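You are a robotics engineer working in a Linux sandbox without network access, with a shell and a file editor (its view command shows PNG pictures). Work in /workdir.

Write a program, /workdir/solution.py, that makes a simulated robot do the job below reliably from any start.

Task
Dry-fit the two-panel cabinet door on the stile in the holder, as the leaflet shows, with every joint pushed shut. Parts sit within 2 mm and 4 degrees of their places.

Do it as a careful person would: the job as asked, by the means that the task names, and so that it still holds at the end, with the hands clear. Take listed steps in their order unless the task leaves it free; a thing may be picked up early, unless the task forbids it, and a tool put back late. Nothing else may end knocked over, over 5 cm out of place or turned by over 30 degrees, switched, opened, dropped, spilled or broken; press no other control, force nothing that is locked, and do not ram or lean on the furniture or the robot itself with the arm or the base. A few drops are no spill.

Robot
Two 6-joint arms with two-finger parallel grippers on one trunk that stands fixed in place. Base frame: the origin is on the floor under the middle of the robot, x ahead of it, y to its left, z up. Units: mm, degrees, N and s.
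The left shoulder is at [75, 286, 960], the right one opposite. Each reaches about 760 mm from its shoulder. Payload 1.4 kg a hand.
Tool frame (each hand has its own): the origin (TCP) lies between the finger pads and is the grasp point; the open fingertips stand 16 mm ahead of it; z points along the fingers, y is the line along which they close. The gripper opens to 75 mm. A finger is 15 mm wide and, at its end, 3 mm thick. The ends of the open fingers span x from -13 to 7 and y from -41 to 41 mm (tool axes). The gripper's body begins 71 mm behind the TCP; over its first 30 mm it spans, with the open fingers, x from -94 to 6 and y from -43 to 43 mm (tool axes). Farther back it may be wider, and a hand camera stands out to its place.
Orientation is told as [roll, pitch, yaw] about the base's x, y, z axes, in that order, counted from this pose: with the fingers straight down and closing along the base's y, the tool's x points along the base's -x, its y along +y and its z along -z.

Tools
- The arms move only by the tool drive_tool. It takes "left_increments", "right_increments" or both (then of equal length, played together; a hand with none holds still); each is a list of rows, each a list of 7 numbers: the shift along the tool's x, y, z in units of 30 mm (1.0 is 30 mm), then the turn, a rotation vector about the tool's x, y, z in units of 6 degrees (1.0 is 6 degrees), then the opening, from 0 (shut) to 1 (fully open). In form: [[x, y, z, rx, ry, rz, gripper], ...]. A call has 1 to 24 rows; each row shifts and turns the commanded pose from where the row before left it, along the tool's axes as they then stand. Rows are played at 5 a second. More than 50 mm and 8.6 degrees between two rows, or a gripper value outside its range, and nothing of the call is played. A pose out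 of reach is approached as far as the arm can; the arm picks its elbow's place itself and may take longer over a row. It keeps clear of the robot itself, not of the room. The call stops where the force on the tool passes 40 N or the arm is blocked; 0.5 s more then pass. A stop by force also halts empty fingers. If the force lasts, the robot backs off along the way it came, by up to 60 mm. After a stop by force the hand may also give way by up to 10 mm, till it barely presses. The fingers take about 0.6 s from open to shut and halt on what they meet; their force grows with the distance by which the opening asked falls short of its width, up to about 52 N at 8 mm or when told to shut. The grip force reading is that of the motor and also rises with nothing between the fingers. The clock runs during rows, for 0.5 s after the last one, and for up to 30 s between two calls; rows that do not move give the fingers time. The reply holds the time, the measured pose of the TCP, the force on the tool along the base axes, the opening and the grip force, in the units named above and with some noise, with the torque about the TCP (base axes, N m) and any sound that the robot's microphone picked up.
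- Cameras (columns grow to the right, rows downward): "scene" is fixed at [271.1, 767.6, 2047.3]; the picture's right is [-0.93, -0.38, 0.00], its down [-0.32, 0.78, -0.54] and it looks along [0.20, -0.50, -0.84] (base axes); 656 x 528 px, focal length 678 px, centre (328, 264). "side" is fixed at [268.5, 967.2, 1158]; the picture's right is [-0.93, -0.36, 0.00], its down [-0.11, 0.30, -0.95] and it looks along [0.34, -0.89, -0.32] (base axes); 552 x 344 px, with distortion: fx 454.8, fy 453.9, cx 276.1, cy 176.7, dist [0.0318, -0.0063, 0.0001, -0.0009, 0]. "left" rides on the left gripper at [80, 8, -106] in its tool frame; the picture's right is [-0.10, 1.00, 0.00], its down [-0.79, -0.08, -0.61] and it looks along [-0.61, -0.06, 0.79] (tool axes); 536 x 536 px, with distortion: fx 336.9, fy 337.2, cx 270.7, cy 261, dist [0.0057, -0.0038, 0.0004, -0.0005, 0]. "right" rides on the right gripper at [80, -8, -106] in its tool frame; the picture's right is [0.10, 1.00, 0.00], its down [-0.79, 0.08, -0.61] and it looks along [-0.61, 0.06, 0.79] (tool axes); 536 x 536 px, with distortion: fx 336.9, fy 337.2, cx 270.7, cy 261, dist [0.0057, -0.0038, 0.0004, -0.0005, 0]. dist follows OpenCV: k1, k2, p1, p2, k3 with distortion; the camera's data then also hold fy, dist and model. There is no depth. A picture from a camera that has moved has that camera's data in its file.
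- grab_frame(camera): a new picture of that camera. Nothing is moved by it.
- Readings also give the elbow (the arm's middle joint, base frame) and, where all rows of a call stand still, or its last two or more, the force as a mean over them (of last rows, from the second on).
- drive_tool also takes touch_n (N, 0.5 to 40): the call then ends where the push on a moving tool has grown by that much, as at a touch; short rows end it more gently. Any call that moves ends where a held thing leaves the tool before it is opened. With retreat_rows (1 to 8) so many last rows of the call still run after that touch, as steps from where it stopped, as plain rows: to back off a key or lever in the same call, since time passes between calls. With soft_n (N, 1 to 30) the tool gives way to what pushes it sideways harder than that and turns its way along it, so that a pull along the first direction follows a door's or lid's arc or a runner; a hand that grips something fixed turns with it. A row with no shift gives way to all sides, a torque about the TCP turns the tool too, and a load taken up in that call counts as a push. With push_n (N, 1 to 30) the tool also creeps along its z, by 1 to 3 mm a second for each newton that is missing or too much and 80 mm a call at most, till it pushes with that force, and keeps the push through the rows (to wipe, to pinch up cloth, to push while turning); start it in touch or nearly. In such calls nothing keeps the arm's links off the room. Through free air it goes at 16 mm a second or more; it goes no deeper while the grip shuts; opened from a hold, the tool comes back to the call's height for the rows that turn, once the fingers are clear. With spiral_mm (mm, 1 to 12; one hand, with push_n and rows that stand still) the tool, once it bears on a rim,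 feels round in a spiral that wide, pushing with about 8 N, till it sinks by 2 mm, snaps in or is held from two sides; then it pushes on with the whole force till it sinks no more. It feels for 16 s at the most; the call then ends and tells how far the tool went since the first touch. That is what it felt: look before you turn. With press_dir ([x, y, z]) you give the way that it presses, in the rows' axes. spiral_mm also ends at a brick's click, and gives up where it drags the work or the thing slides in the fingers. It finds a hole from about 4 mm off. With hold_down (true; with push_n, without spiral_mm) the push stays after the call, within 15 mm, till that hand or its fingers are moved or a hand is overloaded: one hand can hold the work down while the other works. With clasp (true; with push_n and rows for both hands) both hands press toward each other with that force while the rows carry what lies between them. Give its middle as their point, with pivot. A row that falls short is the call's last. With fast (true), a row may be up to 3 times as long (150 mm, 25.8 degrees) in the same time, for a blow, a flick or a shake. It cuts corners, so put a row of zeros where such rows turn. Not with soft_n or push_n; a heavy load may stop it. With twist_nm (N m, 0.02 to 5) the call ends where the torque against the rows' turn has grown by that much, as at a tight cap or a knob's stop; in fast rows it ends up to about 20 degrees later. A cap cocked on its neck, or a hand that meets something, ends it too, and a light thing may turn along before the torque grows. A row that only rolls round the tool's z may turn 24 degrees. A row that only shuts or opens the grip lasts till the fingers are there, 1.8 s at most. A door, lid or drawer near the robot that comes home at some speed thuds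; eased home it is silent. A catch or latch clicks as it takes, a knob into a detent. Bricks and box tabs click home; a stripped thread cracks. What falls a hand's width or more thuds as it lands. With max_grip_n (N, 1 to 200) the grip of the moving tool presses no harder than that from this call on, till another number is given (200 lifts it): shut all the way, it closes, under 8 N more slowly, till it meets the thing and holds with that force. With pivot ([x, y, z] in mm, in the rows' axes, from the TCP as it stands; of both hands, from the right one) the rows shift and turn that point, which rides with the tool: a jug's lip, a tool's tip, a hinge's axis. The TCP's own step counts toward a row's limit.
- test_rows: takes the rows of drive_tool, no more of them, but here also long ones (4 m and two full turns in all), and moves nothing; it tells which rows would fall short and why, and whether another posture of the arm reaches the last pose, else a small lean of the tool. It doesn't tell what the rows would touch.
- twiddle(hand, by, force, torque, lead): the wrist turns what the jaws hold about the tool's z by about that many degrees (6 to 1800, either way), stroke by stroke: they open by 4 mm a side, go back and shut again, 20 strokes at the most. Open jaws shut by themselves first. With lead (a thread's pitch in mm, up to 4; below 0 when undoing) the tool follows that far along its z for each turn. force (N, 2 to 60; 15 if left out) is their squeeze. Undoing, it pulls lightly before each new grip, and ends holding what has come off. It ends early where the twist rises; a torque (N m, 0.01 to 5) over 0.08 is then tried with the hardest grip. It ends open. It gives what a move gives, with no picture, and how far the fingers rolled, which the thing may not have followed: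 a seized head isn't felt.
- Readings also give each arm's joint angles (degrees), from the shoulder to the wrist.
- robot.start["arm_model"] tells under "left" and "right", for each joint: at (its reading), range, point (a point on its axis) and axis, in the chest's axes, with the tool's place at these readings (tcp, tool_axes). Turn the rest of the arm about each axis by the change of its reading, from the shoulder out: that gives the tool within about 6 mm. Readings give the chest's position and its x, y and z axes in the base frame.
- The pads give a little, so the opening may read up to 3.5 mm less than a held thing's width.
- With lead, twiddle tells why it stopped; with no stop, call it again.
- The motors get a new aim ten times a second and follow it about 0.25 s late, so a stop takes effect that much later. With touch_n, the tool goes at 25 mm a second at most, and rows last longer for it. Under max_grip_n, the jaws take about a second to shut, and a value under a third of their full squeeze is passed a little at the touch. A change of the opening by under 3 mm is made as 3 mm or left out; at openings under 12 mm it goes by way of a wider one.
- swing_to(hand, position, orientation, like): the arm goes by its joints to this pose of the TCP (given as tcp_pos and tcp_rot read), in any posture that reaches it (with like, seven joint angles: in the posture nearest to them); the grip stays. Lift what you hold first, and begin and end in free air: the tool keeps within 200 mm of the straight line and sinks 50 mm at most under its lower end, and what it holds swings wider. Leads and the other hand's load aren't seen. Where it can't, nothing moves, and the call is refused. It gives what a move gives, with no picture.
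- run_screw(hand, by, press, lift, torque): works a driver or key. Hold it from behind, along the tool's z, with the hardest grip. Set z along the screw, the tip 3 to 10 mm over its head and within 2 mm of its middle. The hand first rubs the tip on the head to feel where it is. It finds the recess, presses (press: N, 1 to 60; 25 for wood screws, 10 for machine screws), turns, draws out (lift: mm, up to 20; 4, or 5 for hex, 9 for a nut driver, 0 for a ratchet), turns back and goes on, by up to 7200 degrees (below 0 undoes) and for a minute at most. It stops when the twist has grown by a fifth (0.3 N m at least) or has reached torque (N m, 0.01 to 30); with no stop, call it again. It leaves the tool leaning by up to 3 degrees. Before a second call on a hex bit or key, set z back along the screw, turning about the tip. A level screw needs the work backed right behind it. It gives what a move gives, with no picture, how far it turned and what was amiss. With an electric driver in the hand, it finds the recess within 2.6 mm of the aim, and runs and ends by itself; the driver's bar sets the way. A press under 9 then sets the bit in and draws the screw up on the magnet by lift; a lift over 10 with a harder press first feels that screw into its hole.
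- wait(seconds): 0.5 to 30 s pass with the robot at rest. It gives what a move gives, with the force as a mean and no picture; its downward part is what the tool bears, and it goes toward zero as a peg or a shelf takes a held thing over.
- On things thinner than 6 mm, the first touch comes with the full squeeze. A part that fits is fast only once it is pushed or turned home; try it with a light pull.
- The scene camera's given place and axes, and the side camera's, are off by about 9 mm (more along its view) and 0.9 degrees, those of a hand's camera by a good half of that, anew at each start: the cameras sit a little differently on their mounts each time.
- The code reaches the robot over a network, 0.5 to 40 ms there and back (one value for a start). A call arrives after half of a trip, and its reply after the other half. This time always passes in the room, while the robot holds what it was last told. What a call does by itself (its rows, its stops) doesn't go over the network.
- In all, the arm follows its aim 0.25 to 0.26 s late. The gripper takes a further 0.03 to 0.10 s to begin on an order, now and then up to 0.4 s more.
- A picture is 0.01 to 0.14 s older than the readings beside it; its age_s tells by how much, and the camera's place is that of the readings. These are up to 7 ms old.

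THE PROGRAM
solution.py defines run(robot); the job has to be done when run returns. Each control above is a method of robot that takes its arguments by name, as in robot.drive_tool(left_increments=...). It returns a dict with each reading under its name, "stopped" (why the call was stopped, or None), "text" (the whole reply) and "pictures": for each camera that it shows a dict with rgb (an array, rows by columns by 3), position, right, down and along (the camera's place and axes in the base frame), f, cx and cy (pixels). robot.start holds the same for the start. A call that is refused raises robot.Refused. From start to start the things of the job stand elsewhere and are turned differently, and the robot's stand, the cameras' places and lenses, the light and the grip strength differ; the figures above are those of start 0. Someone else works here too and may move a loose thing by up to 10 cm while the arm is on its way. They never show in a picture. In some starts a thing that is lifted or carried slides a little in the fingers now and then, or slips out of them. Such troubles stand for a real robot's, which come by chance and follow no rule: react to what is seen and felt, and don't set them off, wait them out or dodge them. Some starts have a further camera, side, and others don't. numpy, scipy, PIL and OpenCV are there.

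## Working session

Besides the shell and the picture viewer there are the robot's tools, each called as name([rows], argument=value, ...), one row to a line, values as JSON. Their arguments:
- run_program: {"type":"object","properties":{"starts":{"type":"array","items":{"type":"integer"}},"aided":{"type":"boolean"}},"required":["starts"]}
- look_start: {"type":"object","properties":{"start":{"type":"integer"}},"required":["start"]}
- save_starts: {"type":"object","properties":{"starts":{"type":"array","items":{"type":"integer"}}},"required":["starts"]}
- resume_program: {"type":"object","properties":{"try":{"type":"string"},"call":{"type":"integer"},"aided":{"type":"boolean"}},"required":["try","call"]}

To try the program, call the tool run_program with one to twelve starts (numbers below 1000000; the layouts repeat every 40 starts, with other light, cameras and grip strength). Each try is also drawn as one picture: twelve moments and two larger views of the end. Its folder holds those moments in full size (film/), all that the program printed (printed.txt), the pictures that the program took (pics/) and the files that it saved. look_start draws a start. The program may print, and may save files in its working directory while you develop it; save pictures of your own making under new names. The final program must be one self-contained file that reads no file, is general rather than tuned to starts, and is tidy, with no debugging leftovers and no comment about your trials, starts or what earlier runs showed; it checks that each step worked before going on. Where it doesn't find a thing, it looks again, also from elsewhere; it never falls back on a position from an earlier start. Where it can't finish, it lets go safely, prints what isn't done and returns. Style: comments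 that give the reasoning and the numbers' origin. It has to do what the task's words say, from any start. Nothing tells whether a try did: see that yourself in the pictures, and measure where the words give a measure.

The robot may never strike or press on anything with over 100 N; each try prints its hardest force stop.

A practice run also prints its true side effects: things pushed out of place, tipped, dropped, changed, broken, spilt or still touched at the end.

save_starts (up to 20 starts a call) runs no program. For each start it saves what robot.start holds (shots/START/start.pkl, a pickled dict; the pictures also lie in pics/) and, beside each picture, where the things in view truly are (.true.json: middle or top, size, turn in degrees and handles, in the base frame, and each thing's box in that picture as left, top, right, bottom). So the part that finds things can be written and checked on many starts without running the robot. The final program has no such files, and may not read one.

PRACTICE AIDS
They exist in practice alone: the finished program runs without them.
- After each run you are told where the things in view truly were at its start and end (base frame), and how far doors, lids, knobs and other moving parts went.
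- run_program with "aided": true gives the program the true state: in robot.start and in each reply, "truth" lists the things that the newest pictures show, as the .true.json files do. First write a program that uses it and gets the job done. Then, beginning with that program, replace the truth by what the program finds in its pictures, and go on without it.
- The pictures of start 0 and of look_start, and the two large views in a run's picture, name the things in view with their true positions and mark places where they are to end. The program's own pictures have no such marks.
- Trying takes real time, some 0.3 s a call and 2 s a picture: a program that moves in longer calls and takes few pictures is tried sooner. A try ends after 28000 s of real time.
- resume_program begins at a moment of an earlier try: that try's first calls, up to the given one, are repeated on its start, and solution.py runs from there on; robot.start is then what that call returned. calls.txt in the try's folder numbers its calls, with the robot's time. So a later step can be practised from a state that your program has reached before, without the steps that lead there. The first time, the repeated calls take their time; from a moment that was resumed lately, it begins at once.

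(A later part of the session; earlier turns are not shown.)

```bash
cd /workdir && cat src/g_cell.py src/f_parts.py
```

```text
# ---------------------------------------------------------------------------
# The work cell: what is known of the things, looking at them, and getting past them
# ---------------------------------------------------------------------------

SOFT = 0.5                              # less support than this: not seen where it was expected
GOOD = 0.68                             # with more support, no better place is looked for
ASKEW = 2.5                             # a rail that leans by more degrees has to be set upright
MIDDLE = np.array([575.0, 0])           # of where a holder can be that both arms reach
# Where an arm waits: beside its shoulder or, if it would there hide the bench, farther back.
PARKS = np.array([(-85, 0, 88, 80, 90, 0), (-140, 40, 50, 80, 90, 0)], float)


def tipped(T, axis, angle, centre=None):
    """Tool poses turned about an axis through their pinch, or through another centre."""
    R = exp6(np.concatenate([0 * axis * angle, axis * angle], -1))[..., :3, :3]
    centre = apply(T, PINCH) if centre is None else centre
    return pose(R, centre - (R @ centre[..., None])[..., 0]) @ T


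def squared(grasp):
    """The nearest grasp at which both pads lie flat on the part."""
    closing = grasp[:3, 1]
    axis = EYE[np.abs(closing).argmax()] * np.sign(closing[np.abs(closing).argmax()])
    grasp = tipped(grasp, unit(np.cross(closing, axis)), angle_between(closing, axis))
    return shift(*-axis * (axis @ grasp[:3, 3])) @ grasp


@functools.lru_cache(maxsize=8)
def zones(x, y, tall):
    """The room that the arms keep out of, for a holder at x and y."""
    # The robot's own trunk, other people's benches on both sides, odds and ends along the back.
    boxes = [((-150, -460, 0), (160, 460, 850)), ((x + 300, y - 650, 0), (x + 900, y + 650, 1500))] + [
        ((x - 300, y + side * 650, 0), (x + 500, y + side * 1400, 930)) for side in (-1, 1)]
    if tall:    # the leaflet stands behind the holder; the panels' stand may be nearer
        boxes += [((x + near, y - 650, 0), (x + 300, y + 650, top)) for near, top in ((40, 1010), (-100, 890))]
    return [Body("zone", block_shape(2 * half), shift(*middle))
            for middle, half in (bounds(corners(*box)) for box in boxes)]


class Cell:
    def __init__(self, robot):
        self.robot, self.bodies = robot, []
        self.left, self.right = self.arms = [Arm(robot, name) for name in ("left", "right")]
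        self.left.other, self.right.other = self.right, self.left
        self.rng = np.random.default_rng(1)
        self.holder, self.door = None, []       # door: the parts that are in their seats
        self.seats = []
        self.scene = None                       # the scene camera's pose, once known
        self.setbacks = 0                       # at the present step
        self.missing = kit()                    # groups of bodies whose place is not known
        self.mirages = []                       # names and places of finds that may have been false
        self.displaced = {}                     # where things stood that have to be put back
        eye = np.array(robot.start["pictures"]["scene"]["position"], float)
        sights = unit(np.column_stack(grid(range(350, 801, 50), range(-550, 551, 50), [TABLE])) - eye)
        for arm in self.arms:
            balls = arm.balls(PARKS[0]) - eye
            hidden = (norm(balls) ** 2 - (sights @ balls.T) ** 2 < (ARM_RADII + 10) ** 2).any(1)
            arm.parked = PARKS[int(hidden.mean() > 0.02)]

    @property
    def centre(self):
        return self.holder.T[:2, 3] if self.holder else MIDDLE

    @property
    def fixed(self):
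        return [self.holder, *self.door] if self.holder else []

    def group(self, body):
        """A body by itself, or a tray followed by all that stands in it."""
        tray = body.carrier or body
        return [tray] + [other for other in self.bodies if other.carrier is tray]

    def leaders(self):
        return [body for body in self.bodies if not body.carrier and body not in self.fixed]

    def lose(self, body):
        group = self.group(body)
        group[0].examined, group[0].jammed = False, 0
        for bodies in (self.bodies, self.door):
            bodies[:] = [other for other in bodies if other not in group]
        self.missing.append(group)

    def open_seats(self):
        return [seat for seat in self.seats if seat.part not in self.door]

    def seat(self, seat, part, flip):
        """From now on the part counts as a piece of the door, with the axes of its seat."""
        seat.part, part.T, part.examined = part, seat.snap(part.T @ inv(flip)), True
        self.door.append(part)

    def hand_with(self, part):
        return next((arm for arm in self.arms if arm.held is part), None)

    # -- looking

    def picture(self, camera):
        view = View(self.robot.grab_frame(camera=camera)["pictures"][camera])
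        view.screens = [arm.screen() for arm in self.arms]
        if camera == "scene":
            view.screens += TRUNK + self.left.link_screens() + self.right.link_screens()
        return view

    def view(self, arm):
        view = self.picture(arm.name)
        view.T = arm.tool() @ arm.mount
        return view

    def look(self, arms, freedoms=(), reach=12, views=None, least=SOFT, widths=(1,)):
        """Fits the hand cameras, and what the freedoms set free, to new pictures.

        While the fit is not good, the vital freedoms are widened by the next of the `widths`.
        Nothing is changed unless their bodies were found, or are out of sight.
        """
        views = views or [self.view(arm) for arm in arms]
        freed = [body for freedom in freedoms for body in freedom.members]
        vital, trials = [freedom.members for freedom in freedoms if freedom.vital], []
        for width in widths:
            cameras = [Freedom([view] + [arm.held] * bool(arm.held), view.T, arm.camera_doubt())
                       for arm, view in zip(arms, views)]
            widened = [Freedom(f.members, f.frame, f.spread * (width if f.vital else 1)) for f in freedoms]
            fit = Fit(views, list(dict.fromkeys(self.fixed + freed)), self.bodies, widened + cameras,
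                      reach * width ** 0.8)
            worst = min([fit.support()[0] * (fit.support()[1] > 8)] + [
                share for share, length in map(fit.support, vital) if length > 5])
            trials.append((fit.evidence(None) - 5 * np.log(width), worst, fit, fit.x, cameras))
            fit.place(0 * fit.x)
            if worst > GOOD:
                break
        _, worst, fit, x, cameras = max(trials, key=lambda trial: (trial[1] > least, trial[0]))
        fit.found = worst > least
        if not fit.found:
            return fit
        fit.place(x)
        for arm, view, camera in zip(arms, views, cameras):
            share, length = fit.support(self.fixed, view)
            if share > 0.6 and length > 60:
                arm.learn(view.T, fit.covariance(camera))
            arm.fix(view.T)
        for arm in self.arms:
            if arm.held:
                arm.grasp = inv(arm.held.T) @ arm.tool() if arm.held in freed else arm.grasp
        return fit

    def locate(self, arms, freedoms, reach=12, least=SOFT):
        """A look that has to succeed."""
        fit = self.look(arms, freedoms, reach, None, least, (1, 2, 4))
        if not fit.found:
            raise Setback(f"the {freedoms[0].members[0].name} is not where it should be")
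        return fit.views

    def resting(self, body, mm):
        """A loose thing can slide on the bench; so can a tray, with all that stands in it."""
        group = self.group(body)
        return Freedom(group, pose(EYE, group[0].T[:3, 3]), [mm, mm, 0.4, 0.3, 0.3, mm / 3])

    def loose(self, body, mm):
        """As above; besides, a part in a tray has 1.5 mm of play, and leans by up to 6 degrees."""
        return [self.resting(body, mm)] + [
            Freedom([part], part.T @ shift(z=8 - part.shape.half[2]),
                    [1, 0.4, 0.3, min(mm / 2, 4), 0.3, 0.3], vital=part is body)
            for part in self.group(body)[1:] if part is body or part.shape is PANEL]

    def lean(self, rail):
        """Of a rail on its tenon, in degrees toward the robot."""
        return log6(inv(self.door[0].T) @ rail.part.T @ inv(rail.offset))[3]

    def set_lean(self, rail, lean):
        rail.part.T = self.door[0].T @ about(22.5 * Z, rx(lean)) @ rail.offset

    def rocking(self):
        """The freedoms of the door so far, once the play in it is set back to its middle.

        It has about 1 mm along the holder. The rails right themselves, unless the panels' weight
        keeps them leaning.
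        """
        seated = [seat for seat in self.seats if seat.part in self.door]
        rails = [seat for seat in seated if seat.part.name == "rail"]
        offsets = [inv(seat.T) @ seat.snap(seat.part.T) for seat in seated]
        offsets[0] = offsets[0] @ shift(np.clip((inv(self.holder.T) @ self.door[0].T)[0, 3], -1.2, 1.2))
        leans = {rail: self.lean(rail) for rail in rails if abs(self.lean(rail)) > ASKEW}
        for seat, offset in zip(seated, offsets):
            seat.part.T = seat.T @ offset
            if seat in leans:
                self.set_lean(seat, leans[seat])
        freedoms = [Freedom(list(self.door), self.holder.T @ shift(z=-22.5),
                            [0.6, 0.25, 0.3, 0.4, 0.1, 0.08], vital=False)]
        groups = [[seat.part for seat in seated if seat is rail or seat.rails == [rail]]
                  for rail in rails] + [[seat.part] for seat in seated if len(seat.rails) > 1]
        for group in groups:
            foot = self.door[0].T @ shift((inv(self.door[0].T) @ group[0].T)[0, 3], 0, 22.5)
            freedoms.append(Freedom(group, foot, [0.5, 0.3, 0, 1.0, 0, 35 / group[0].shape.half[0]],
                                    vital=False))
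        if groups:
            freedoms.append(Freedom(sum(groups, []), self.door[0].T @ shift(z=22.5), [0, 0, 0, 2, 0, 0]))
        return freedoms

    @staticmethod
    def in_jaws(arm, mm=2.5, degrees=5.0):
        """A gripped part can slide along the pads and turn about the line of closing."""
        arm.grasp = squared(arm.grasp)
        arm.carry()
        return Freedom([arm.held], arm.tool() @ shift(*PINCH), [mm, 0.4, mm, 0.8, degrees, 0.8])

    # -- getting about

    def obstacles(self, *but):
        """While something tall is missing, all the room that it might take up is kept out of."""
        tall = any(body.shape is LEAFLET or body.shape is PANEL and body.carrier
                   for group in self.missing for body in group)
        return [body for body in self.bodies if body not in but] + zones(*self.centre, tall)

    def gaps(self, arm, q, opening=None, but=()):
        """How far the arm, and what it holds, stays clear of all else in these postures."""
        balls, other = arm.balls(q, opening), arm.other.balls()
        things = self.obstacles(arm.held, *but)
        gap = np.minimum(body_gap(balls, ARM_RADII, things),
                         ball_gap(balls, ARM_RADII, other, ARM_RADII))
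        if arm.held:
            kind = arm.held.kind
            part = apply(arm.tool(q) @ inv(arm.grasp), kind.balls)
            own = slice(len(HAND_BALLS), None)
            gap = np.minimum.reduce([
                gap, body_gap(part, kind.radii, things), ball_gap(part, kind.radii, other, ARM_RADII),
                ball_gap(part, kind.radii, balls[..., own, :], ARM_RADII[own])])
        return gap

    def route(self, arm, goal):
        """The shortest clear way over a few likely stops; its legs are only checked when needed."""
        ends = np.array([arm.q, goal])
        tools, end_gaps = arm.tool(ends), self.gaps(arm, ends)

        def clear(q):
            # The soft arm strays by about 10 mm on the way; near the ends less room must do.
            away = norm(arm.tool(q)[:, None, :3, 3] - tools[:, :3, 3])
            needed = np.minimum((end_gaps - 2 + 0.25 * away).min(1), 20 if arm.sightings else 45)
            return self.gaps(arm, q) > needed

        stops = [shift(back, 0, up) @ tools @ shift(z=out) for back, up, out in
                 ((0, 50, 0), (0, 0, -60), (-40, 110, 0), (-90, 60, 0), (-90, 190, 0))]
        stops, leeway = arm.solve(np.vstack(stops))
        stops = stops[leeway > 2]
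        for count in (0, 60, 200):
            share = self.rng.uniform(size=(count, 6))
            extra = ends[0] + share * (ends[1] - ends[0]) + self.rng.normal(size=(count, 6)) * 22
            nodes = np.clip(np.vstack([stops, extra - (0, 15, 0, 0, 0, 0)]), LOW + 4, HIGH - 4)
            nodes[:, 2] = np.maximum(nodes[:, 2], 22)
            nodes = np.vstack([ends, nodes[clear(nodes)]]) if len(nodes) else ends
            length = norm((nodes[:, None] - nodes) * (8, 8, 6, 4, 3, 2)) + 30
            checked = set()
            for _ in range(150):
                total, before = dijkstra(length, indices=1, return_predecessors=True)
                if np.isinf(total[0]):
                    break
                way = [0]
                while way[-1] != 1:
                    way.append(before[way[-1]])
                for a, b in set(zip(way, way[1:])) - checked:
                    leg = np.linspace(nodes[a], nodes[b], int(length[a, b] / 18) + 2)[1:-1]
                    if not clear(leg).all():
                        length[a, b] = length[b, a] = np.inf
                        break
                    checked.add((a, b))
                else:
                    return list(nodes[way[1:]])
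        raise NoWay(f"the {arm.name} arm finds no clear way")

    def travel(self, arm, T):
        arm.local = np.eye(4)
        arm.carry()
        goal, leeway = arm.solve(T)
        if leeway < -3:
            raise NoWay(f"the {arm.name} arm does not reach")
        arm.through(self.route(arm, np.clip(goal, LOW, HIGH)), 24 if arm.held else 32, free=True)

    def shut(self, arm):
        """Shuts an empty hand, where nothing can get between its fingers."""
        if self.gaps(arm, arm.q, 0) < 4:
            self.park(arm)
        arm.jaws(0)
        if arm.width > 4:
            arm.jaws(arm.width + 16)
            raise Setback(f"something is between the {arm.name} fingers")

    def park(self, arm):
        if norm(arm.q - arm.parked) > 12:
            arm.local = np.eye(4)
            self.travel(arm, arm.tool(arm.parked))

    def watch(self, arm, points, avoid=(), across=(), fresh=(), dips=(8, 22, 36, 50, 65),
              ranges=(190, 260, 340)):
        """Takes the arm's camera to where it sees the points, off the other arm's postures `avoid`.

        A line of sight at right angles to the ways `across` is preferred, and a posture unlike the
        postures `fresh`.
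        """
        middle = points.mean(0)
        heading, dip, spin, far = grid(range(-100, 101, 20), dips, range(-90, 91, 45), ranges)
        # The fingers fill the picture's lower half, so the points go 16 degrees above its middle.
< truncated lines 301-318 >
...ply(inv(cameras), points)
        slope = local[..., :2] / np.maximum(local[..., 2:], 1)
        seen = (np.abs(slope) < 0.72).all(2) & (slope[..., 1] < -0.05)
        index = index[np.argsort((cost - 5 * seen.mean(1))[index])][:120]
        for i in index:
            seen[i] &= first_hit(cameras[i, :3, 3], points, screens + walls) > 1
        for i in index[np.argsort((cost - 5 * seen.mean(1))[index])][:15:3]:
            with contextlib.suppress(NoWay):
                return self.travel(arm, cameras[i] @ inv(arm.mount))
        raise NoWay(f"the {arm.name} arm finds no place to look from")

    def attend(self, arm, poses, points, swaying=False):
        """Brings the arm to the first of its poses, with the other hand watching from the side.

        Where something `swaying` has to be met, what counts most is to see across the door.
        """
        # The robot also keeps the aims of a hard push clear of the other arm.
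        q, _ = arm.solve(np.array(poses))
        pushing = q[-1] + arm.lead(q[-1], -Z * min(35, LONGEST_LEAD / arm.give(q[-1])))
        sight = (poses[0] @ arm.mount)[:3, 2]
        watch = functools.partial(self.watch, arm.other, points, [pushing, (pushing + q[-1]) / 2, *q],
                                  [2 * X, sight / 2] if swaying else [sight])
        try:
            watch()
            self.travel(arm, poses[0])
        except NoWay as e:
            say('NOWAY', e)
            with contextlib.suppress(NoWay):
                self.park(arm.other)
            self.travel(arm, poses[0])
            with contextlib.suppress(NoWay):
                watch()

    # -- the cameras on the hands

    def find_fingers(self, arm):
        """Locates the camera on its mount from the fingertips, seen dark against the wall."""
        for pitch, heading in ((78, -10), (88, -35), (70, 10), (95, 0)):
            self.travel(arm, pose(rz(heading * arm.side) @ ry(-pitch) @ DOWN,
                                  (450, 300 * arm.side, 1120)))
            mounts = []
            for opening in (45, OPEN):
                arm.jaws(opening)
                mounts.append(mount_from_tips(self.picture(arm.name), arm.side, opening))
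            if np.abs(log6(inv(mounts[0]) @ mounts[1])).max() < 1.5:
                arm.mount, arm.mounted = mounts[1], True
                return
        raise Setback(f"the {arm.name} camera does not show its fingertips")


def mount_from_tips(view, side, width):
    """The camera's pose in the tool's frame that puts both fingertips where the picture has them."""
    view.T = nominal = camera_mount(side)
    tips = np.array([(FINGERTIP + width / 2 * Y) * (1, sign, 1) for sign in (-1, 1)])
    seen = []
    for tip in tips:
        # A window round the tip, enlarged five times and turned so that the tip points up.
        at, beside = view.project(np.array([tip, tip + Y]))
        right = unit(beside - at)
        up = np.array([right[1], -right[0]])
        v, u = np.mgrid[-45:45:0.2, -45:45:0.2]
        where = (at + u[..., None] * right - v[..., None] * up).astype(np.float32)
        grey = cv2.remap(view.channels[..., 0], where, None, cv2.INTER_CUBIC)
        dark = grey < (np.percentile(grey, 3) + np.percentile(grey, 60)) / 2
        top = np.argmax(dark.any(1))
        seen.append(where[top, int(np.flatnonzero(dark[top:top + 7].any(0)).mean()) if dark.any()
                          else 0])

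    def misses(x):
        view.T = nominal @ exp6([*x[:3], 0, 0, x[3]])
        return np.append((view.project(tips) - seen).ravel(), x[3] / 5)

    misses(least_squares(misses, np.zeros(4)).x)
    return view.T


# ---------------------------------------------------------------------------
# The parts: how they can be gripped, and where they go
# ---------------------------------------------------------------------------

HALF_TURNS = [pose(R) for R in (EYE, rz(180), rx(180), ry(180))]
TWIST = HALF_TURNS[3]                   # takes the groove of a stile or end rail to its other side


def grips(closing, points, approaches, beyond, cost=0.0):
    """Tool poses that close along a part's axis, with the tips `beyond` mm past a point."""
    return [(pose(np.column_stack([np.cross(y, z), y, z]), p + (beyond - 16) * z), closing, cost)
            for p in np.array(points, float) for z in approaches
            for y in (EYE[closing], -EYE[closing])]


def fan(middle, axis, angles):
    return turn(axis, np.array(angles)) @ middle


class Kind:
    """`flips` leave the part the same; the grasps are given once and repeated for every flip."""

    def __init__(self, shape, weight, flips, grasps, lift=32):
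        self.shape, self.weight, self.flips = shape, weight, np.array(flips)
        self.lift, self.lopsided = lift, len(flips) < 4
        radius = shape.half[1]
        x, z = grid(*[np.linspace(radius - h, h - radius, int(np.ceil(h / 9)) + 1)
                      for h in shape.half[::2]])
        self.balls, self.radii = np.column_stack([x, 0 * x, z]), np.full(len(x), radius)
        rows = {tuple((flip @ T).round(1).ravel() + 0.0): (flip @ T, 2 * shape.half[axis], cost)
                for flip in HALF_TURNS for T, axis, cost in grasps}
        T, width, cost = map(np.array, zip(*rows.values()))
        palm = hand_centres(T, width)[:, ~FINGER_BALLS]
        free = box_gaps(palm, HAND_BALLS[~FINGER_BALLS, 3], np.eye(4), shape.half).min(1) > 5
        self.grasps = Grasps(T[free], width[free], cost[free], self.way_out(T[free]))

    def way_out(self, grasps):
        """How far a hand has to draw back from a grasp till even shut fingers are 12 mm clear."""
        steps = np.arange(24, 130, 6)
        fingers = hand_centres(grasps[..., None, :, :] @ shift(z=-steps), 0)[..., FINGER_BALLS, :]
        gaps = box_gaps(fingers, HAND_BALLS[FINGER_BALLS, 3], np.eye(4), self.shape.half).min(-1)
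        return steps[(gaps > 12).argmax(-1)]

    def flip_between(self, a, b, within):
        """The flip that turns pose a into pose b, to within so many degrees, or None."""
        return next((flip for flip in self.flips if norm(log6(inv(a @ flip) @ b)[3:]) < within), None)


class Grasps:
    def __init__(self, T, width, cost, back):
        self.T, self.width, self.cost, self.back = T, width, cost, back
        self.approach = np.maximum(back, 42)    # from this far back the part is looked at

    def __getitem__(self, index):
        return Grasps(self.T[index], self.width[index], self.cost[index], self.back[index])


def rail_grasps():
    """Across the width the fingers cross the grooves; along them they could slip in."""
    return (grips(0, [(0, 0, z) for z in (0, 22, 44)], fan(Y, 0, range(-60, 61, 15)), 5)
            + grips(1, [(0, 0, z) for z in (0, 25, 50)], fan(-Z, 1, range(0, 151, 30)), 3, 0.1))


def stile_grasps(*places):
    angles = range(-60, 61, 15)
    return [grasp for x in places for grasp in grips(1, [(x, 0, 8)], fan(-Z, 1, angles), 2, x / 150)
            + (grips(2, [(x, 0, 0)], fan(Y, 2, angles), 5, x / 150) if x else [])]


# Weights are those of pine, beech and plywood of these sizes.
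TENON_KIND = Kind(TENON, 0.04, HALF_TURNS,
                  grips(0, [(0, 0, 10.5)], fan(-Z, 0, (0, 20, 35, 45, 52, 60, 70, 80, 90)), 6.5)
                  + grips(0, [(0, 0, 10.5)], fan(-Z, 0, (60, 75, 90, 105, 120)), 1.0, 1.0)
                  + grips(1, [(0, 0, 10.5)], fan(-Z, 1, (0, 25, 50, 75)), 4.5, 0.2))
NARROW_KIND = Kind(NARROW_RAIL, 0.5, HALF_TURNS[::2], rail_grasps())
WIDE_KIND = Kind(WIDE_RAIL, 0.6, HALF_TURNS, rail_grasps())
STILE_KIND = Kind(STILE, 1.5, HALF_TURNS[:2], stile_grasps(0, 32, 60), 45)
# Gripped so far from its middle, a stile would swing down in the jaws; it can only be dragged.
STILE_ENDS = Kind(STILE, 0.75, HALF_TURNS[:2], stile_grasps(88, 125, 168)).grasps
PANEL_KIND = Kind(PANEL, 0.6, HALF_TURNS,
                  grips(1, [(x, 0, 60) for x in (0, 24, 48)], fan(-Z, 1, range(-60, 61, 20)), 3)
                  + grips(1, [(x, 0, z) for x in (48.5, 25) for z in (0, 30, 58)],
                          fan(-X, 1, (-60, -40, -20, -8, 0, 8, 20, 40, 60)), 3), 40)


class Part(Body):
    shape = property(lambda self: self.kind.shape)      # a closer look may change a rail's kind

    def __init__(self, name, kind, T=np.eye(4), carrier=None):
        self.name, self.kind, self.T, self.carrier, self.examined = name, kind, T, carrier, False
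        self.home = carrier and (carrier, inv(carrier.T) @ T)       # its place in its tray


def kit():
    """All that is to be found on the bench, in groups that move as one."""
    def tray(name, shape, part, kind, places):
        body = Body(name, shape, shift(z=TABLE + shape.half[2]))
        return [body] + [Part(part, kind, shift(x, y, TABLE + z), body) for x, y, z in places]

    return [[Body("leaflet", LEAFLET, shift(z=TABLE))],
            tray("stand", STAND, "panel", PANEL_KIND, [(0, -28, 78), (0, 28, 78)]),
            tray("block", BLOCK, "tenon", TENON_KIND, zip(*grid((-32.5, 32.5), (-50, 0, 50), [25]))),
            *([Part(name, kind)] for name, kind in [("stile", STILE_KIND), ("rail", NARROW_KIND)] * 2
              + [("rail", WIDE_KIND)])]


def upward(T):
    """The pose, turned over about its x axis if need be so that its z axis points up."""
    return T if T[2, 2] > 0 else T @ HALF_TURNS[2]


class Seat:
    """A part's place on its base. It goes in straight down, and meets its mates `entry` mm above.

    Each of its `ways` is an angle by which the part may lean toward the robot (where the arm
    does not reach otherwise), a height at which the hand lets go, and the cost of that. `joints`
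    are the places along it where it is a push fit, and `pushes` the forces that the grip passes
    on. A part for a long, blunt slot comes in tilted by `wedge` degrees, one edge first. The seat
    sways with its `rails`, which can lean by 7 degrees and swivel by 4 on their tenons.
    """

    def __init__(self, name, kind, base, offset, entry, ways, joints=(), pushes=(), wedge=0,
                 rails=()):
        self.name, self.kind, self.base, self.offset = name, kind, base, offset
        self.entry, self.ways, self.joints = entry, ways, joints
        self.pushes, self.wedge, self.rails = pushes, wedge, rails
        self.part = None

    @property
    def upright(self):
        return (self.base.part if isinstance(self.base, Seat) else self.base).T @ self.offset

    @property
    def T(self):
        if not self.rails:
            return self.upright
        ideal, actual, weights = [], [], np.tile((5, 5, 1), len(self.rails))
        for rail in self.rails:
            groove = 19 * np.sign((inv(rail.offset) @ self.offset)[0, 3]) * (self.kind is PANEL_KIND)
            points = np.array([(-6, 0, 65), (6, 0, 65), (0, 0, -65)]) + groove * X
            ideal += [*apply(rail.upright, points)]
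            actual += [*apply(rail.part.T, points) - rail.gaps(rail.part.T) * Z]
        a, b = (np.average(points, 0, weights) for points in (ideal, actual))
        R = Rotation.align_vectors(actual - b, ideal - a, weights)[0].as_matrix()
        return pose(R, b - R @ a) @ self.upright

    def flip(self, part):
        """How a part that is at least started into this seat is turned in it, or else None."""
        misses, play = self.misses(part.T), (9 if self.wedge else 4, 4)
        # Of several joints, one may still be perched on its tenon.
        height = min(misses[:, 2].max(), misses[:, 2].mean() + 3 if len(self.joints) > 1 else np.inf)
        if part.kind is self.kind and not part.jammed and (np.abs(misses[:, :2]) < play).all() and (
                -4 < height < self.entry - 1):
            return self.kind.flip_between(self.T, part.T, 12)

    def snap(self, T):
        """The pose nearest to T that the seat allows: only height and a little tilt are free."""
        place, half = self.T, self.kind.shape.half
        if self.gaps(T).max() < 0.5:
            return place
        # The play is about half a millimetre at the mouth; a long part tilts by its joints' gaps.
        off = log6(inv(place) @ T)
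        loose = 0.6 / max(self.entry - abs(off[2]), 8) / DEG
        tilt = np.clip(off[3:5], -loose, loose)
        tilt[1] = off[4] if half[0] > 50 else tilt[1]
        foot = Z * (8 - half[2]) * np.sign(place[2, 2])
        return place @ shift(z=off[2]) @ about(foot, rx(tilt[0]) @ ry(tilt[1]))

    def gaps(self, T):
        """How far each joint stands open; of a loose fit, how far each end stands proud."""
        ends = self.kind.shape.half[0] * np.array([-1, 1])
        return np.interp(self.joints or ends, ends, self.misses(T)[:, 2])

    def misses(self, T):
        """How far each end of the lower edge of a part at T is off: along, across and up."""
        half = self.kind.shape.half
        off = inv(upward(self.T)) @ T
        ends = np.array([(s * half[0], 0, -half[2]) for s in (-1, 1)])
        return apply(off, ends * np.sign(np.diag(off)[:3])) - ends


def seats(holder):
    """The leaflet's six steps. A tenon goes in by half its length; the grooves are 8.6 mm deep."""
    def tenons(name, z, rails):
        return [Seat(f"{name} {place} tenon", TENON_KIND, stile, shift(x, 0, z), 19.5,
                     [(0, 0, 0), (0, 6, 0.8)], [0], (14, 22), rails=rails[i:i + 1])
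                for i, (place, x) in enumerate(places)]

    places = list(zip(("left", "middle", "right"), MORTISES))
    # The slot's 0.8 mm of play take a stile that leans by less than 16 degrees; else it topples.
    stile = Seat("lower stile", STILE_KIND, holder, np.eye(4), 30, pushes=(4, 4, 5), wedge=8,
                 ways=[(0, 0, 0)] + [(sign * lean, hold, 0.3 + (lean / 10) ** 2) for sign in (1, -1)
                                     for lean, hold in ((4, 21), (8, 23), (11, 24))])
    rails = [Seat(f"{place} rail", NARROW_KIND if x else WIDE_KIND, stile,
                  pose(rz(180 * (x > 0)), (x, 0, 87.5)), 19.5, [(0, 0, 0)], [0], (16, 26, 34))
             for place, x in places]
    # Once in its grooves a panel slides on by its own weight. A leaning one would bind in them, so
    # where the arm reaches no other way, it is only set into their mouth and stood up from there.
    ways = ([(0, hold, hold / 150) for hold in (20, 50, 80, 100)]
            + [(lean, 133, 1 + lean / 100 + (lean / 16) ** 3) for lean in (0, 3, 6, 10, 14, 18, 23, 28)])
    panels = [Seat(f"{place} panel", PANEL_KIND, stile, shift(x, 0, 86), 138.6, ways, rails=rails[i:i + 2])
              for i, (place, x) in enumerate(zip(("left", "right"), BAYS))]
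    # The panel farther to the side goes first, as the hand's camera then hangs into the other bay.
    panels.sort(key=lambda seat: -abs(apply(holder.T, seat.offset[:3, 3])[1]))
    top = Seat("upper stile", STILE_KIND, stile, pose(rx(180), (0, 0, 175)), 19.5,
               [(0, 0, 0), (0, 9, 0.2), (0, 14, 0.5), (0, 17, 0.9)], MORTISES, (16,), rails=rails)
    return [stile, *tenons("lower", 22.5, []), *rails, *panels, *tenons("upper", 152.5, rails), top]
```

```bash
cd /workdir; for s in 174 185; do echo "== $s"; ./trc $s | awk -F'[][]' '$2>=55' | grep -v "still\|] groove\|] show" | cut -c1-230 | head -32; done
```

```text
== 174
[57] look L023 ['left'] False sup 0.00/0 cam 0.0/0.0 0.0s
[57] ev 116 margin 36.4 [28. 10. 65.]
[57] examine rail left share 0.90/232 like 1.00 [518.9 401. 750.7 67.1 -72.5 -72.8]
[59] look L025 ['left'] False sup 0.00/0 cam 0.0/0.0 0.1s
[59] ev 115 margin 21.3 [22.5 10. 65.]
[59] examine rail left share 0.90/226 like 1.00 [627. 550.6 750.5 56.1 -86.8 -87.4]
[59] ===== lower stile
[61] draw near 6.6 right [170.5 0. 12.3] {'lean': 47, 'slant': 0, 'spare': 43.5, 'cost': 3.5343999999999998} [805.5 -226. 763.2 0.1 -0.4 -104.7] [717.1 -344.4 763.2 -0.1 -0.5 -138.]
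[65] look L029 ['right'] True sup 0.95/172 | stile 0.95/172 [-1.8 0. 0.1 -0.2 0.1 0.3] cam 1.2/0.1 0.9s
[70] look L030 ['right'] True sup 0.95/152 | stile 0.95/152 [0. 0.7 0. -0.1 -0. -0.] cam 0.8/0.1 0.6s
[73] pinched 0.0
[75] PRINT setback: the jaws did not close on the stile
[75] SETBACK the jaws did not close on the stile
[81] ===== lower stile
[82] find stile 0.72 [815.8 -223.1 750.5 68.1 -71.1 -70.9]
[85] look L031 ['right'] True sup 0.87/131 cam 0.4/0.1 0.1s
[85] ev 51 margin 41.4 [180. 10. 22.5]
[85] examine stile right share 0.79/129 like 0.72 [814.5 -226. 750.6 68.3 -70.9 -70.8]
[87] look L033 ['right'] True sup 0.85/154 cam 0.2/0.1 0.1s
[87] ev 71 margin 35.6 [180. 10. 22.5]
[87] examine stile right share 0.83/167 like 0.59 [815. -227.1 750.6 68.3 -71.1 -70.8]
[92] look L035 ['left'] True sup 0.93/120 cam 1.7/0.5 0.1s
[92] ev 80 margin 52.6 [180. 10. 22.5]
[92] examine stile left share 0.98/137 like 0.67 [816.5 -225. 750.4 -70.5 -67.7 67.3]
[92] PRINT setback: no grasp gets the stile into its seat
[92] SETBACK no grasp gets the stile into its seat
[96] ===== lower stile
[97] PRINT setback: no grasp gets the stile into its seat
[97] SETBACK no grasp gets the stile into its seat
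[99] ===== lower stile
[100] PRINT setback: no grasp gets the stile into its seat
[100] SETBACK no grasp gets the stile into its seat
== 185
[56] look L021 ['right'] True sup 0.90/221 cam 1.5/0.1 0.3s
[56] ev 84 margin 44.1 [180. 10. 22.5]
[56] examine stile right share 0.92/160 like 0.68 [677.2 178.8 750.2 70.3 66.3 67.2]
[61] look L023 ['left'] True sup 0.84/461 cam 2.2/0.2 0.2s
[61] ev 112 margin 40.5 [180. 10. 22.5]
[61] examine stile left share 0.99/190 like 1.00 [676.9 180. 750.4 68.3 -72.4 -71.2]
[63] look L025 ['left'] True sup 0.80/233 cam 1.6/0.1 0.1s
[63] ev 71 margin 40.7 [22.5 10. 65.]
[63] examine rail left share 0.93/142 like 0.96 [503.7 286.1 751.4 75. -59.4 -60.2]
[66] look L027 ['left'] False sup 0.00/0 cam 0.0/0.0 0.1s
[66] ev 99 margin 26.3 [28. 10. 65.]
[66] examine rail left share 0.83/228 like 1.00 [546.2 391.7 750.6 66.8 -73.4 -74.4]
[68] look L029 ['left'] False sup 0.00/0 cam 0.0/0.0 0.0s
[68] ev 113 margin 13.1 [22.5 10. 65.]
[68] examine rail left share 0.91/223 like 1.00 [536.8 518.5 750.6 72.4 -64.6 -65.5]
[68] ===== lower stile
[70] draw near 9.5 left [-89.4 1.4 0.] {'lean': 13, 'slant': 25, 'spare': 28.5, 'cost': 4.9579} [676.9 180. 750.4 68.3 -72.4 -71.2] [727.2 198.1 750.4 83.5 -42.4 -41.7]
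[74] look L033 ['left'] True sup 0.70/296 | stile 0.65/210 [0. 0.1 -0.2 0.2 0. -0.1] cam 2.1/0.1 1.6s
[77] look L034 ['left'] True sup 0.69/254 | stile 0.67/202 [0. -0.1 -0.1 0. 0.1 -0.] cam 0.9/0.1 1.2s
[79] pinched 0.0
[81] PRINT setback: the jaws did not close on the stile
[81] SETBACK the jaws did not close on the stile
[88] ===== lower stile
[89] find stile 0.75 [745.6 184.7 750.9 74. -61.3 -61.2]
[92] look L035 ['left'] True sup 0.93/108 cam 0.4/0.1 0.0s
[92] ev 147 margin 79.7 [180. 10. 22.5]
[92] examine stile left share 0.99/249 like 1.00 [745.9 184.4 750.3 -73.7 61.1 -61.6]
[92] PRINT setback: no grasp gets the stile into its seat
[92] SETBACK no grasp gets the stile into its seat
[96] ===== lower stile
[97] PRINT setback: no grasp gets the stile into its seat
[97] SETBACK no grasp gets the stile into its seat
```

```bash
cd /workdir && python3 - <<'E'
import cv2,numpy as np
a=[cv2.imread(f'runs/049_start{s}/L{n:03d}.jpg') for s,n in((174,28),(185,32))]
b=[cv2.imread(f'runs/049_start{s}/L{n:03d}.jpg') for s,n in((174,30),(185,34))]
a=[cv2.resize(i[150:900,100:1250],(820,535),interpolation=cv2.INTER_AREA) for i in a]
b=[cv2.resize(i[:536,:536],(535,535)) for i in b]
cv2.imwrite('dev/m.png',np.vstack([np.hstack([x,y]) for x,y in zip(a,b)]))
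E
```

```text
(no output)
```

View /workdir/dev/m.png

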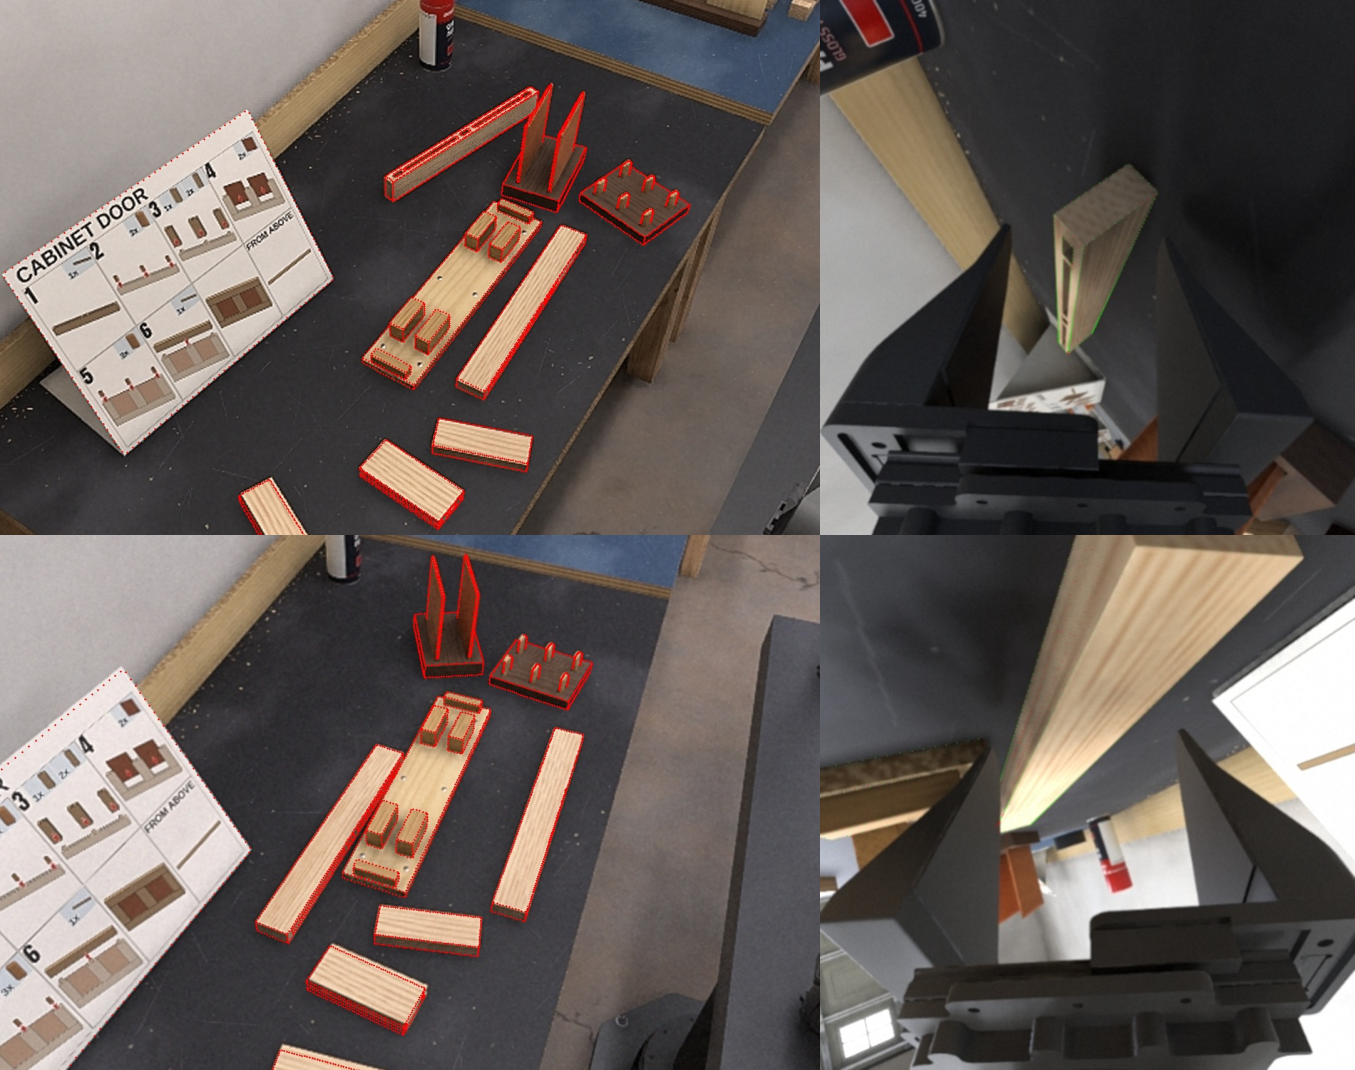

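```bash
cd /workdir/dev && cat t53.py t55.py sim.py | head -120; ls ../runs/049_start174/*.pkl ../runs/049_start185/*.pkl; sed -n '/def watch/,/def attend/p' ../src/g_cell.py; cat ../src/d_hand.py | sed -n '60,159p'
```

```text
from sim import *
def cells():
    for n in (14,25,6,1,34):
        cell=Cell(Fake(n)); h=HOLD[n][1]; h=np.round((h[:2]-[-3,-10])/50)*50+[-3,-10]; W=world(cell,truth(n),h); cell.missing=[]
        for a in cell.arms: a.q=a.parked
        cell.seats=seats(cell.holder)
        yield n,cell
    yield 134,undump('/workdir/runs/047_start134/state0194.pkl',Fake(14))
if __name__=='__main__':
  for n,cell in cells():
    part=choose(cell,cell.seats[0])
    for arm in cell.arms:
        c,a=pick_options(cell,arm,part,8,STILE_ENDS)
        for i in cheapest(c,3): print(n,arm.name,'%.1f'%c[i],apply(STILE_ENDS.T[i],PINCH),STILE_ENDS.T[i][:3,2],vars(a[i]))
from t53 import *
for n,cell in cells():
    part=choose(cell,cell.seats[0]); t=time.time(); start=part.T
    if n==134: start=part.T=shift(801-785,-244+271)@part.T
    o=sorted(tows(cell,part),key=lambda o:o[0]); print(n,'%.1fs'%(time.time()-t),pick_cost(cell,part),start[:3,3],start[:3,0])
    for c,arm,g,ap,pl in o[:3]:
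        part.T=pl; print('  %.1f'%c,arm.name,apply(g.T,PINCH),ap.lean,ap.slant,pl[:3,3],pl[:3,0],'pick %.1f'%pick_cost(cell,part)); part.T=start
from core import *
HOLD=pickle.load(open('/workdir/dev/holders.pkl','rb'))
class Fake:
    def __init__(s,n): s.start=load(n)
def world(cell,tr,h):
    """bodies from the truth"""
    cell.holder=Body('holder',HOLDER,pose(rz(-90),(h[0],h[1],774.5))); W=dict(stile=[],rail=[],tenon=[],panel=[])
    for t in tr:
        n=t['name']; c=np.array(t['centre'],float); R=rz(t['yaw'])
        if n=='door stile':
            if t['tilt']>45: R=R@rx(90 if np.sin(np.radians(t['yaw']))<0 else -90)
            else: c[2]+=.5
            W['stile'].append(Part('stile',STILE_KIND,pose(R,c)))
        elif 'rail' in n: W['rail'].append(Part(n,NARROW_KIND if 'narrow' in n else WIDE_KIND,pose(R@rx(90),c)))
        elif n=='beech tenon': W['tenon'].append(Part('tenon',TENON_KIND,pose(R,c)))
        elif n=='door panel': W['panel'].append(Part('panel',PANEL_KIND,pose(R,c)))
        elif n=='tenon block': W['block']=Body('block',BLOCK,pose(R,c))
    if len(W['panel'])==2: W['stand']=Body('stand',STAND,pose(W['panel'][0].T[:3,:3],np.r_[(W['panel'][0].T+W['panel'][1].T)[:2,3]/2,753]))
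    cell.bodies=[cell.holder]+W['stile']+W['rail']+W['tenon']+W['panel']+[W[k] for k in('block','stand') if k in W]
    for p in W['tenon']: p.carrier=W.get('block')
    for p in W['panel']: p.carrier=W.get('stand')
    return W

def leaflet(cell,c,yaw):
    sh=Shape().solid(np.array([(x,y,z) for x in(-210,210) for y,z in((-97,-133),(97,-133),(0,133))],float)).done()
    sh.boxes=[(np.array([0,0,z]),np.array([210,97*(133-z+22)/266,22])) for z in np.linspace(-111,111,6)]
    cell.bodies.append(Body('leaflet',sh,pose(rz(yaw),c)))

import core as _c
_named={id(v):k for k,v in vars(_c).items() if isinstance(v,(Shape,Kind))}
def dump(cell,path):
    class P(pickle.Pickler):
        def persistent_id(s,o): return 'robot' if o is cell.robot else _named.get(id(o))
    with open(path,'wb') as f: P(f).dump(cell)
def undump(path,robot=None):
    class U(pickle.Unpickler):
        def persistent_load(s,k): return robot if k=='robot' else getattr(_c,k)
    cell=U(open(path,'rb')).load()
    for a,b in zip(cell.seats,seats(cell.holder) if cell.holder else ()): a.ways=b.ways
    for k,v in vars(Cell(Fake(0))).items(): vars(cell).setdefault(k,v)
    return cell
../runs/049_start174/scene.pkl
../runs/049_start174/setback0075.pkl
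../runs/049_start174/setback0092.pkl
../runs/049_start174/setback0097.pkl
../runs/049_start174/setback0100.pkl
../runs/049_start174/setback0103.pkl
../runs/049_start174/setback0106.pkl
../runs/049_start174/setback0109.pkl
../runs/049_start174/setback0112.pkl
../runs/049_start174/setback0115.pkl
../runs/049_start174/state0059.pkl
../runs/049_start174/state0081.pkl
../runs/049_start174/state0096.pkl
../runs/049_start174/state0099.pkl
../runs/049_start174/state0102.pkl
../runs/049_start174/state0105.pkl
../runs/049_start174/state0108.pkl
../runs/049_start174/state0111.pkl
../runs/049_start174/state0114.pkl
../runs/049_start185/scene.pkl
../runs/049_start185/setback0081.pkl
../runs/049_start185/setback0092.pkl
../runs/049_start185/setback0097.pkl
../runs/049_start185/setback0100.pkl
../runs/049_start185/setback0103.pkl
../runs/049_start185/setback0106.pkl
../runs/049_start185/setback0109.pkl
../runs/049_start185/setback0112.pkl
../runs/049_start185/setback0115.pkl
../runs/049_start185/state0068.pkl
../runs/049_start185/state0088.pkl
../runs/049_start185/state0096.pkl
../runs/049_start185/state0099.pkl
../runs/049_start185/state0102.pkl
../runs/049_start185/state0105.pkl
../runs/049_start185/state0108.pkl
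../runs/049_start185/state0111.pkl
../runs/049_start185/state0114.pkl
    def watch(self, arm, points, avoid=(), across=(), fresh=(), dips=(8, 22, 36, 50, 65),
              ranges=(190, 260, 340)):
        """Takes the arm's camera to where it sees the points, off the other arm's postures `avoid`.

        A line of sight at right angles to the ways `across` is preferred, and a posture unlike the
        postures `fresh`.
        """
        middle = points.mean(0)
        heading, dip, spin, far = grid(range(-100, 101, 20), dips, range(-90, 91, 45), ranges)
        # The fingers fill the picture's lower half, so the points go 16 degrees above its middle.
        sight = rz(heading) @ ry(dip)
        upside_down = np.array([[0, 0, 1], [1, 0, 0], [0, 1, 0]])
        cameras = pose(sight @ upside_down @ rz(spin) @ rx(-16),
                       middle - far[:, None] * sight[..., 0])
        q, leeway = arm.solve(cameras @ inv(arm.mount))
        cost = far / 200 + np.abs(spin) / 400 + norm(q - arm.q) / 400
        for way in across:
            cost += 1.5 * np.abs(sight[..., 0] @ way)
        for posture in fresh:
            cost += 3 * np.exp(-(norm(q - posture) / 60) ** 2)
        index = np.flatnonzero(leeway > 10)
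        index = index[self.gaps(arm, q[index]) > (22 if arm.sightings else 55)]
        other, screens = arm.other, [arm.other.screen()]
        walls = [body for body in self.fixed if not overlaps(points, [body])]
        for posture in avoid:
            index = index[ball_gap(arm.balls(q[index]), ARM_RADII, *other.laden(posture, OPEN)) > 30]
            screens = [Body("hand", screens[0].shape, other.tool(posture))]
        local = apply(inv(cameras), points)
        slope = local[..., :2] / np.maximum(local[..., 2:], 1)
        seen = (np.abs(slope) < 0.72).all(2) & (slope[..., 1] < -0.05)
        index = index[np.argsort((cost - 5 * seen.mean(1))[index])][:120]
        for i in index:
            seen[i] &= first_hit(cameras[i, :3, 3], points, screens + walls) > 1
        for i in index[np.argsort((cost - 5 * seen.mean(1))[index])][:15:3]:
            with contextlib.suppress(NoWay):
                return self.travel(arm, cameras[i] @ inv(arm.mount))
        raise NoWay(f"the {arm.name} arm finds no place to look from")

    def attend(self, arm, poses, points, swaying=False):
    axes = np.array([f[:3, :3] @ way for f, way in zip(frames, ways)])
    levers = points[..., None, :] - np.array([f[:3, 3] for f in frames[:6]])
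    return (np.cross(axes, levers) * force[..., None, :]).sum(-1) / 1000


def camera_mount(side):
    """The hand camera's nominal pose in the tool's frame."""
    u, _, v = np.linalg.svd([[-0.10 * side, -0.79, -0.61], [1, -0.08 * side, -0.06 * side],
                             [0, -0.61, 0.79]])
    return pose(u @ v, (80, 8 * side, -106))


# A finger in slices: z, then from and to along x, then its two faces off the pad's plane.
FINGER = np.array([[16, -6, 5, 0, 3.2], [0, -12, 5.5, 0, 5.5], [-22, -30, 6, 0.5, 13],
                   [-42, -56, 6, 2, 21], [-60, -90, 6, 3, 23]])


@functools.lru_cache(maxsize=None)
def hand_shape(opening):
    """The gripper as it hides things from a camera: two fingers, their rack and the motors."""
    shape = Shape()
    for sign in (-1, 1):
        slices = [corners((x0, sign * (opening / 2 + y0), z), (x1, sign * (opening / 2 + y1), z))
                  for z, x0, x1, y0, y1 in FINGER]
        for a, b in zip(slices, slices[1:]):
            shape.solid(np.vstack([a, b]))
    shape.solid(corners((-92, -44, -86), (5, 44, -62)))
    return shape.solid(corners((-78, -34, -270), (-10, 34, -86))).done()


# What else of the robot may hide the bench: the links, each with its number, and the fixed parts.
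LINK_SCREENS = [(1, Shape().solid(corners((-34, -42, 0), (34, 42, 290))).done()),
                (2, Shape().solid(corners((-92, -38, -10), (-22, 38, 280))).done())]
TRUNK = [Body("trunk", Shape().solid(corners(lo, hi)).done(), np.eye(4)) for lo, hi in (
    ((-135, -450, 800), (140, 450, 860)), ((-95, -40, 860), (-10, 40, 1600)),
    ((25, 265, 860), (95, 335, 960)), ((25, -335, 860), (95, -265, 960)))]


def hand_balls():
    """The gripper as it collides: rows of x, y, z, radius and the way it moves as the jaws open.

    All but the fingers are a few mm too big, as they need more leeway than the fingertips.
    """
    balls = []
    for z in (14.4, 11, 7, 3, -2, -8, -15, -23, -32, -42, -52):
        x0, x1, y0, y1 = (np.interp(-z, -FINGER[:, 0], column) for column in FINGER.T[1:])
        r = (y1 - y0) / 2
        for x in np.linspace(x0 + r, x1 - r, 4 if z > -40 else 6):
            balls += [(x, sign * (y0 + r), z, r, sign) for sign in (-1, 1)]
    balls += [(x, y, -75, 17, 0) for x, y in zip(*grid(np.linspace(-80, -8, 5), (-32, -11, 11, 32)))]
    balls += [(-44, 0, z, 36, 0) for z in (-105, -135, -166)] + [(-82, 0, -95, 20, 0)]
    balls += [(x, 0, -125 + x / 10, 9, 0) for x in range(0, 80, 12)]        # the camera's rod
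    return np.array(balls + [(86, 0, -114, 24, 0)])                          # the camera


HAND_BALLS = hand_balls()
FINGER_BALLS = HAND_BALLS[:, 4] != 0
# The rest of the arm: the number of the link, then x, y, z and radius in its frame.
LINK_BALLS = np.array([(1, 0, 0, z, 48) for z in (90, 150, 210, 264)]
                      + [(2, -60, 0, z, 46) for z in (30, 85, 140, 195, 245)]
                      + [(3, -25, 0, 35, 45), (3, -62, 0, 74, 38)])
ARM_RADII = np.concatenate([HAND_BALLS[:, 3], LINK_BALLS[:, 4]])


def hand_centres(T, opening):
    spread = np.asarray(opening)[..., None, None] / 2 * np.outer(HAND_BALLS[:, 4], Y)
    return apply(T, HAND_BALLS[:, :3] + spread)


def box_gaps(centres, radii, T, half):
    """How far balls stay off a box."""
    over = np.abs((centres - T[:3, 3]) @ T[:3, :3]) - half
    return norm(np.maximum(over, 0)) + np.minimum(over.max(-1), 0) - radii


def ball_gap(a, a_radii, b, b_radii):
    """The least gap between two sets of balls, or between stacks of such sets."""
    squares = ((a * a).sum(-1)[..., :, None] + (b * b).sum(-1)[..., None, :]
               - 2 * a @ np.swapaxes(b, -1, -2))
    return (np.sqrt(np.maximum(squares, 0)) - a_radii[:, None] - b_radii).min((-1, -2))


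def body_gap(centres, radii, bodies, bench=True):
    """The least gap between each set of balls in a stack and the bodies, up to 60 mm."""
    gap = np.minimum((centres[..., 2] - TABLE - radii).min(-1) if bench else 60, 60)
    gap = gap + np.zeros(centres.shape[:-2])
    flat, radii = centres.reshape(-1, *centres.shape[-2:]), np.asarray(radii, float)
    for body in bodies if len(flat) else ():
        near = box_gaps(flat, radii, body.T @ shift(*body.shape.middle), body.shape.half)
        sets, balls = np.nonzero(near < gap.reshape(-1, 1))
        for middle, half in body.shape.boxes:
            found = box_gaps(flat[sets, balls], radii[balls], body.T @ shift(*middle), half)
            least = gap.flatten()
            np.minimum.at(least, sets, found)
            gap = least.reshape(gap.shape)
    return gap


def overlaps(points, bodies):
    return body_gap(points, np.zeros(len(points)), bodies, bench=False) < 0
```

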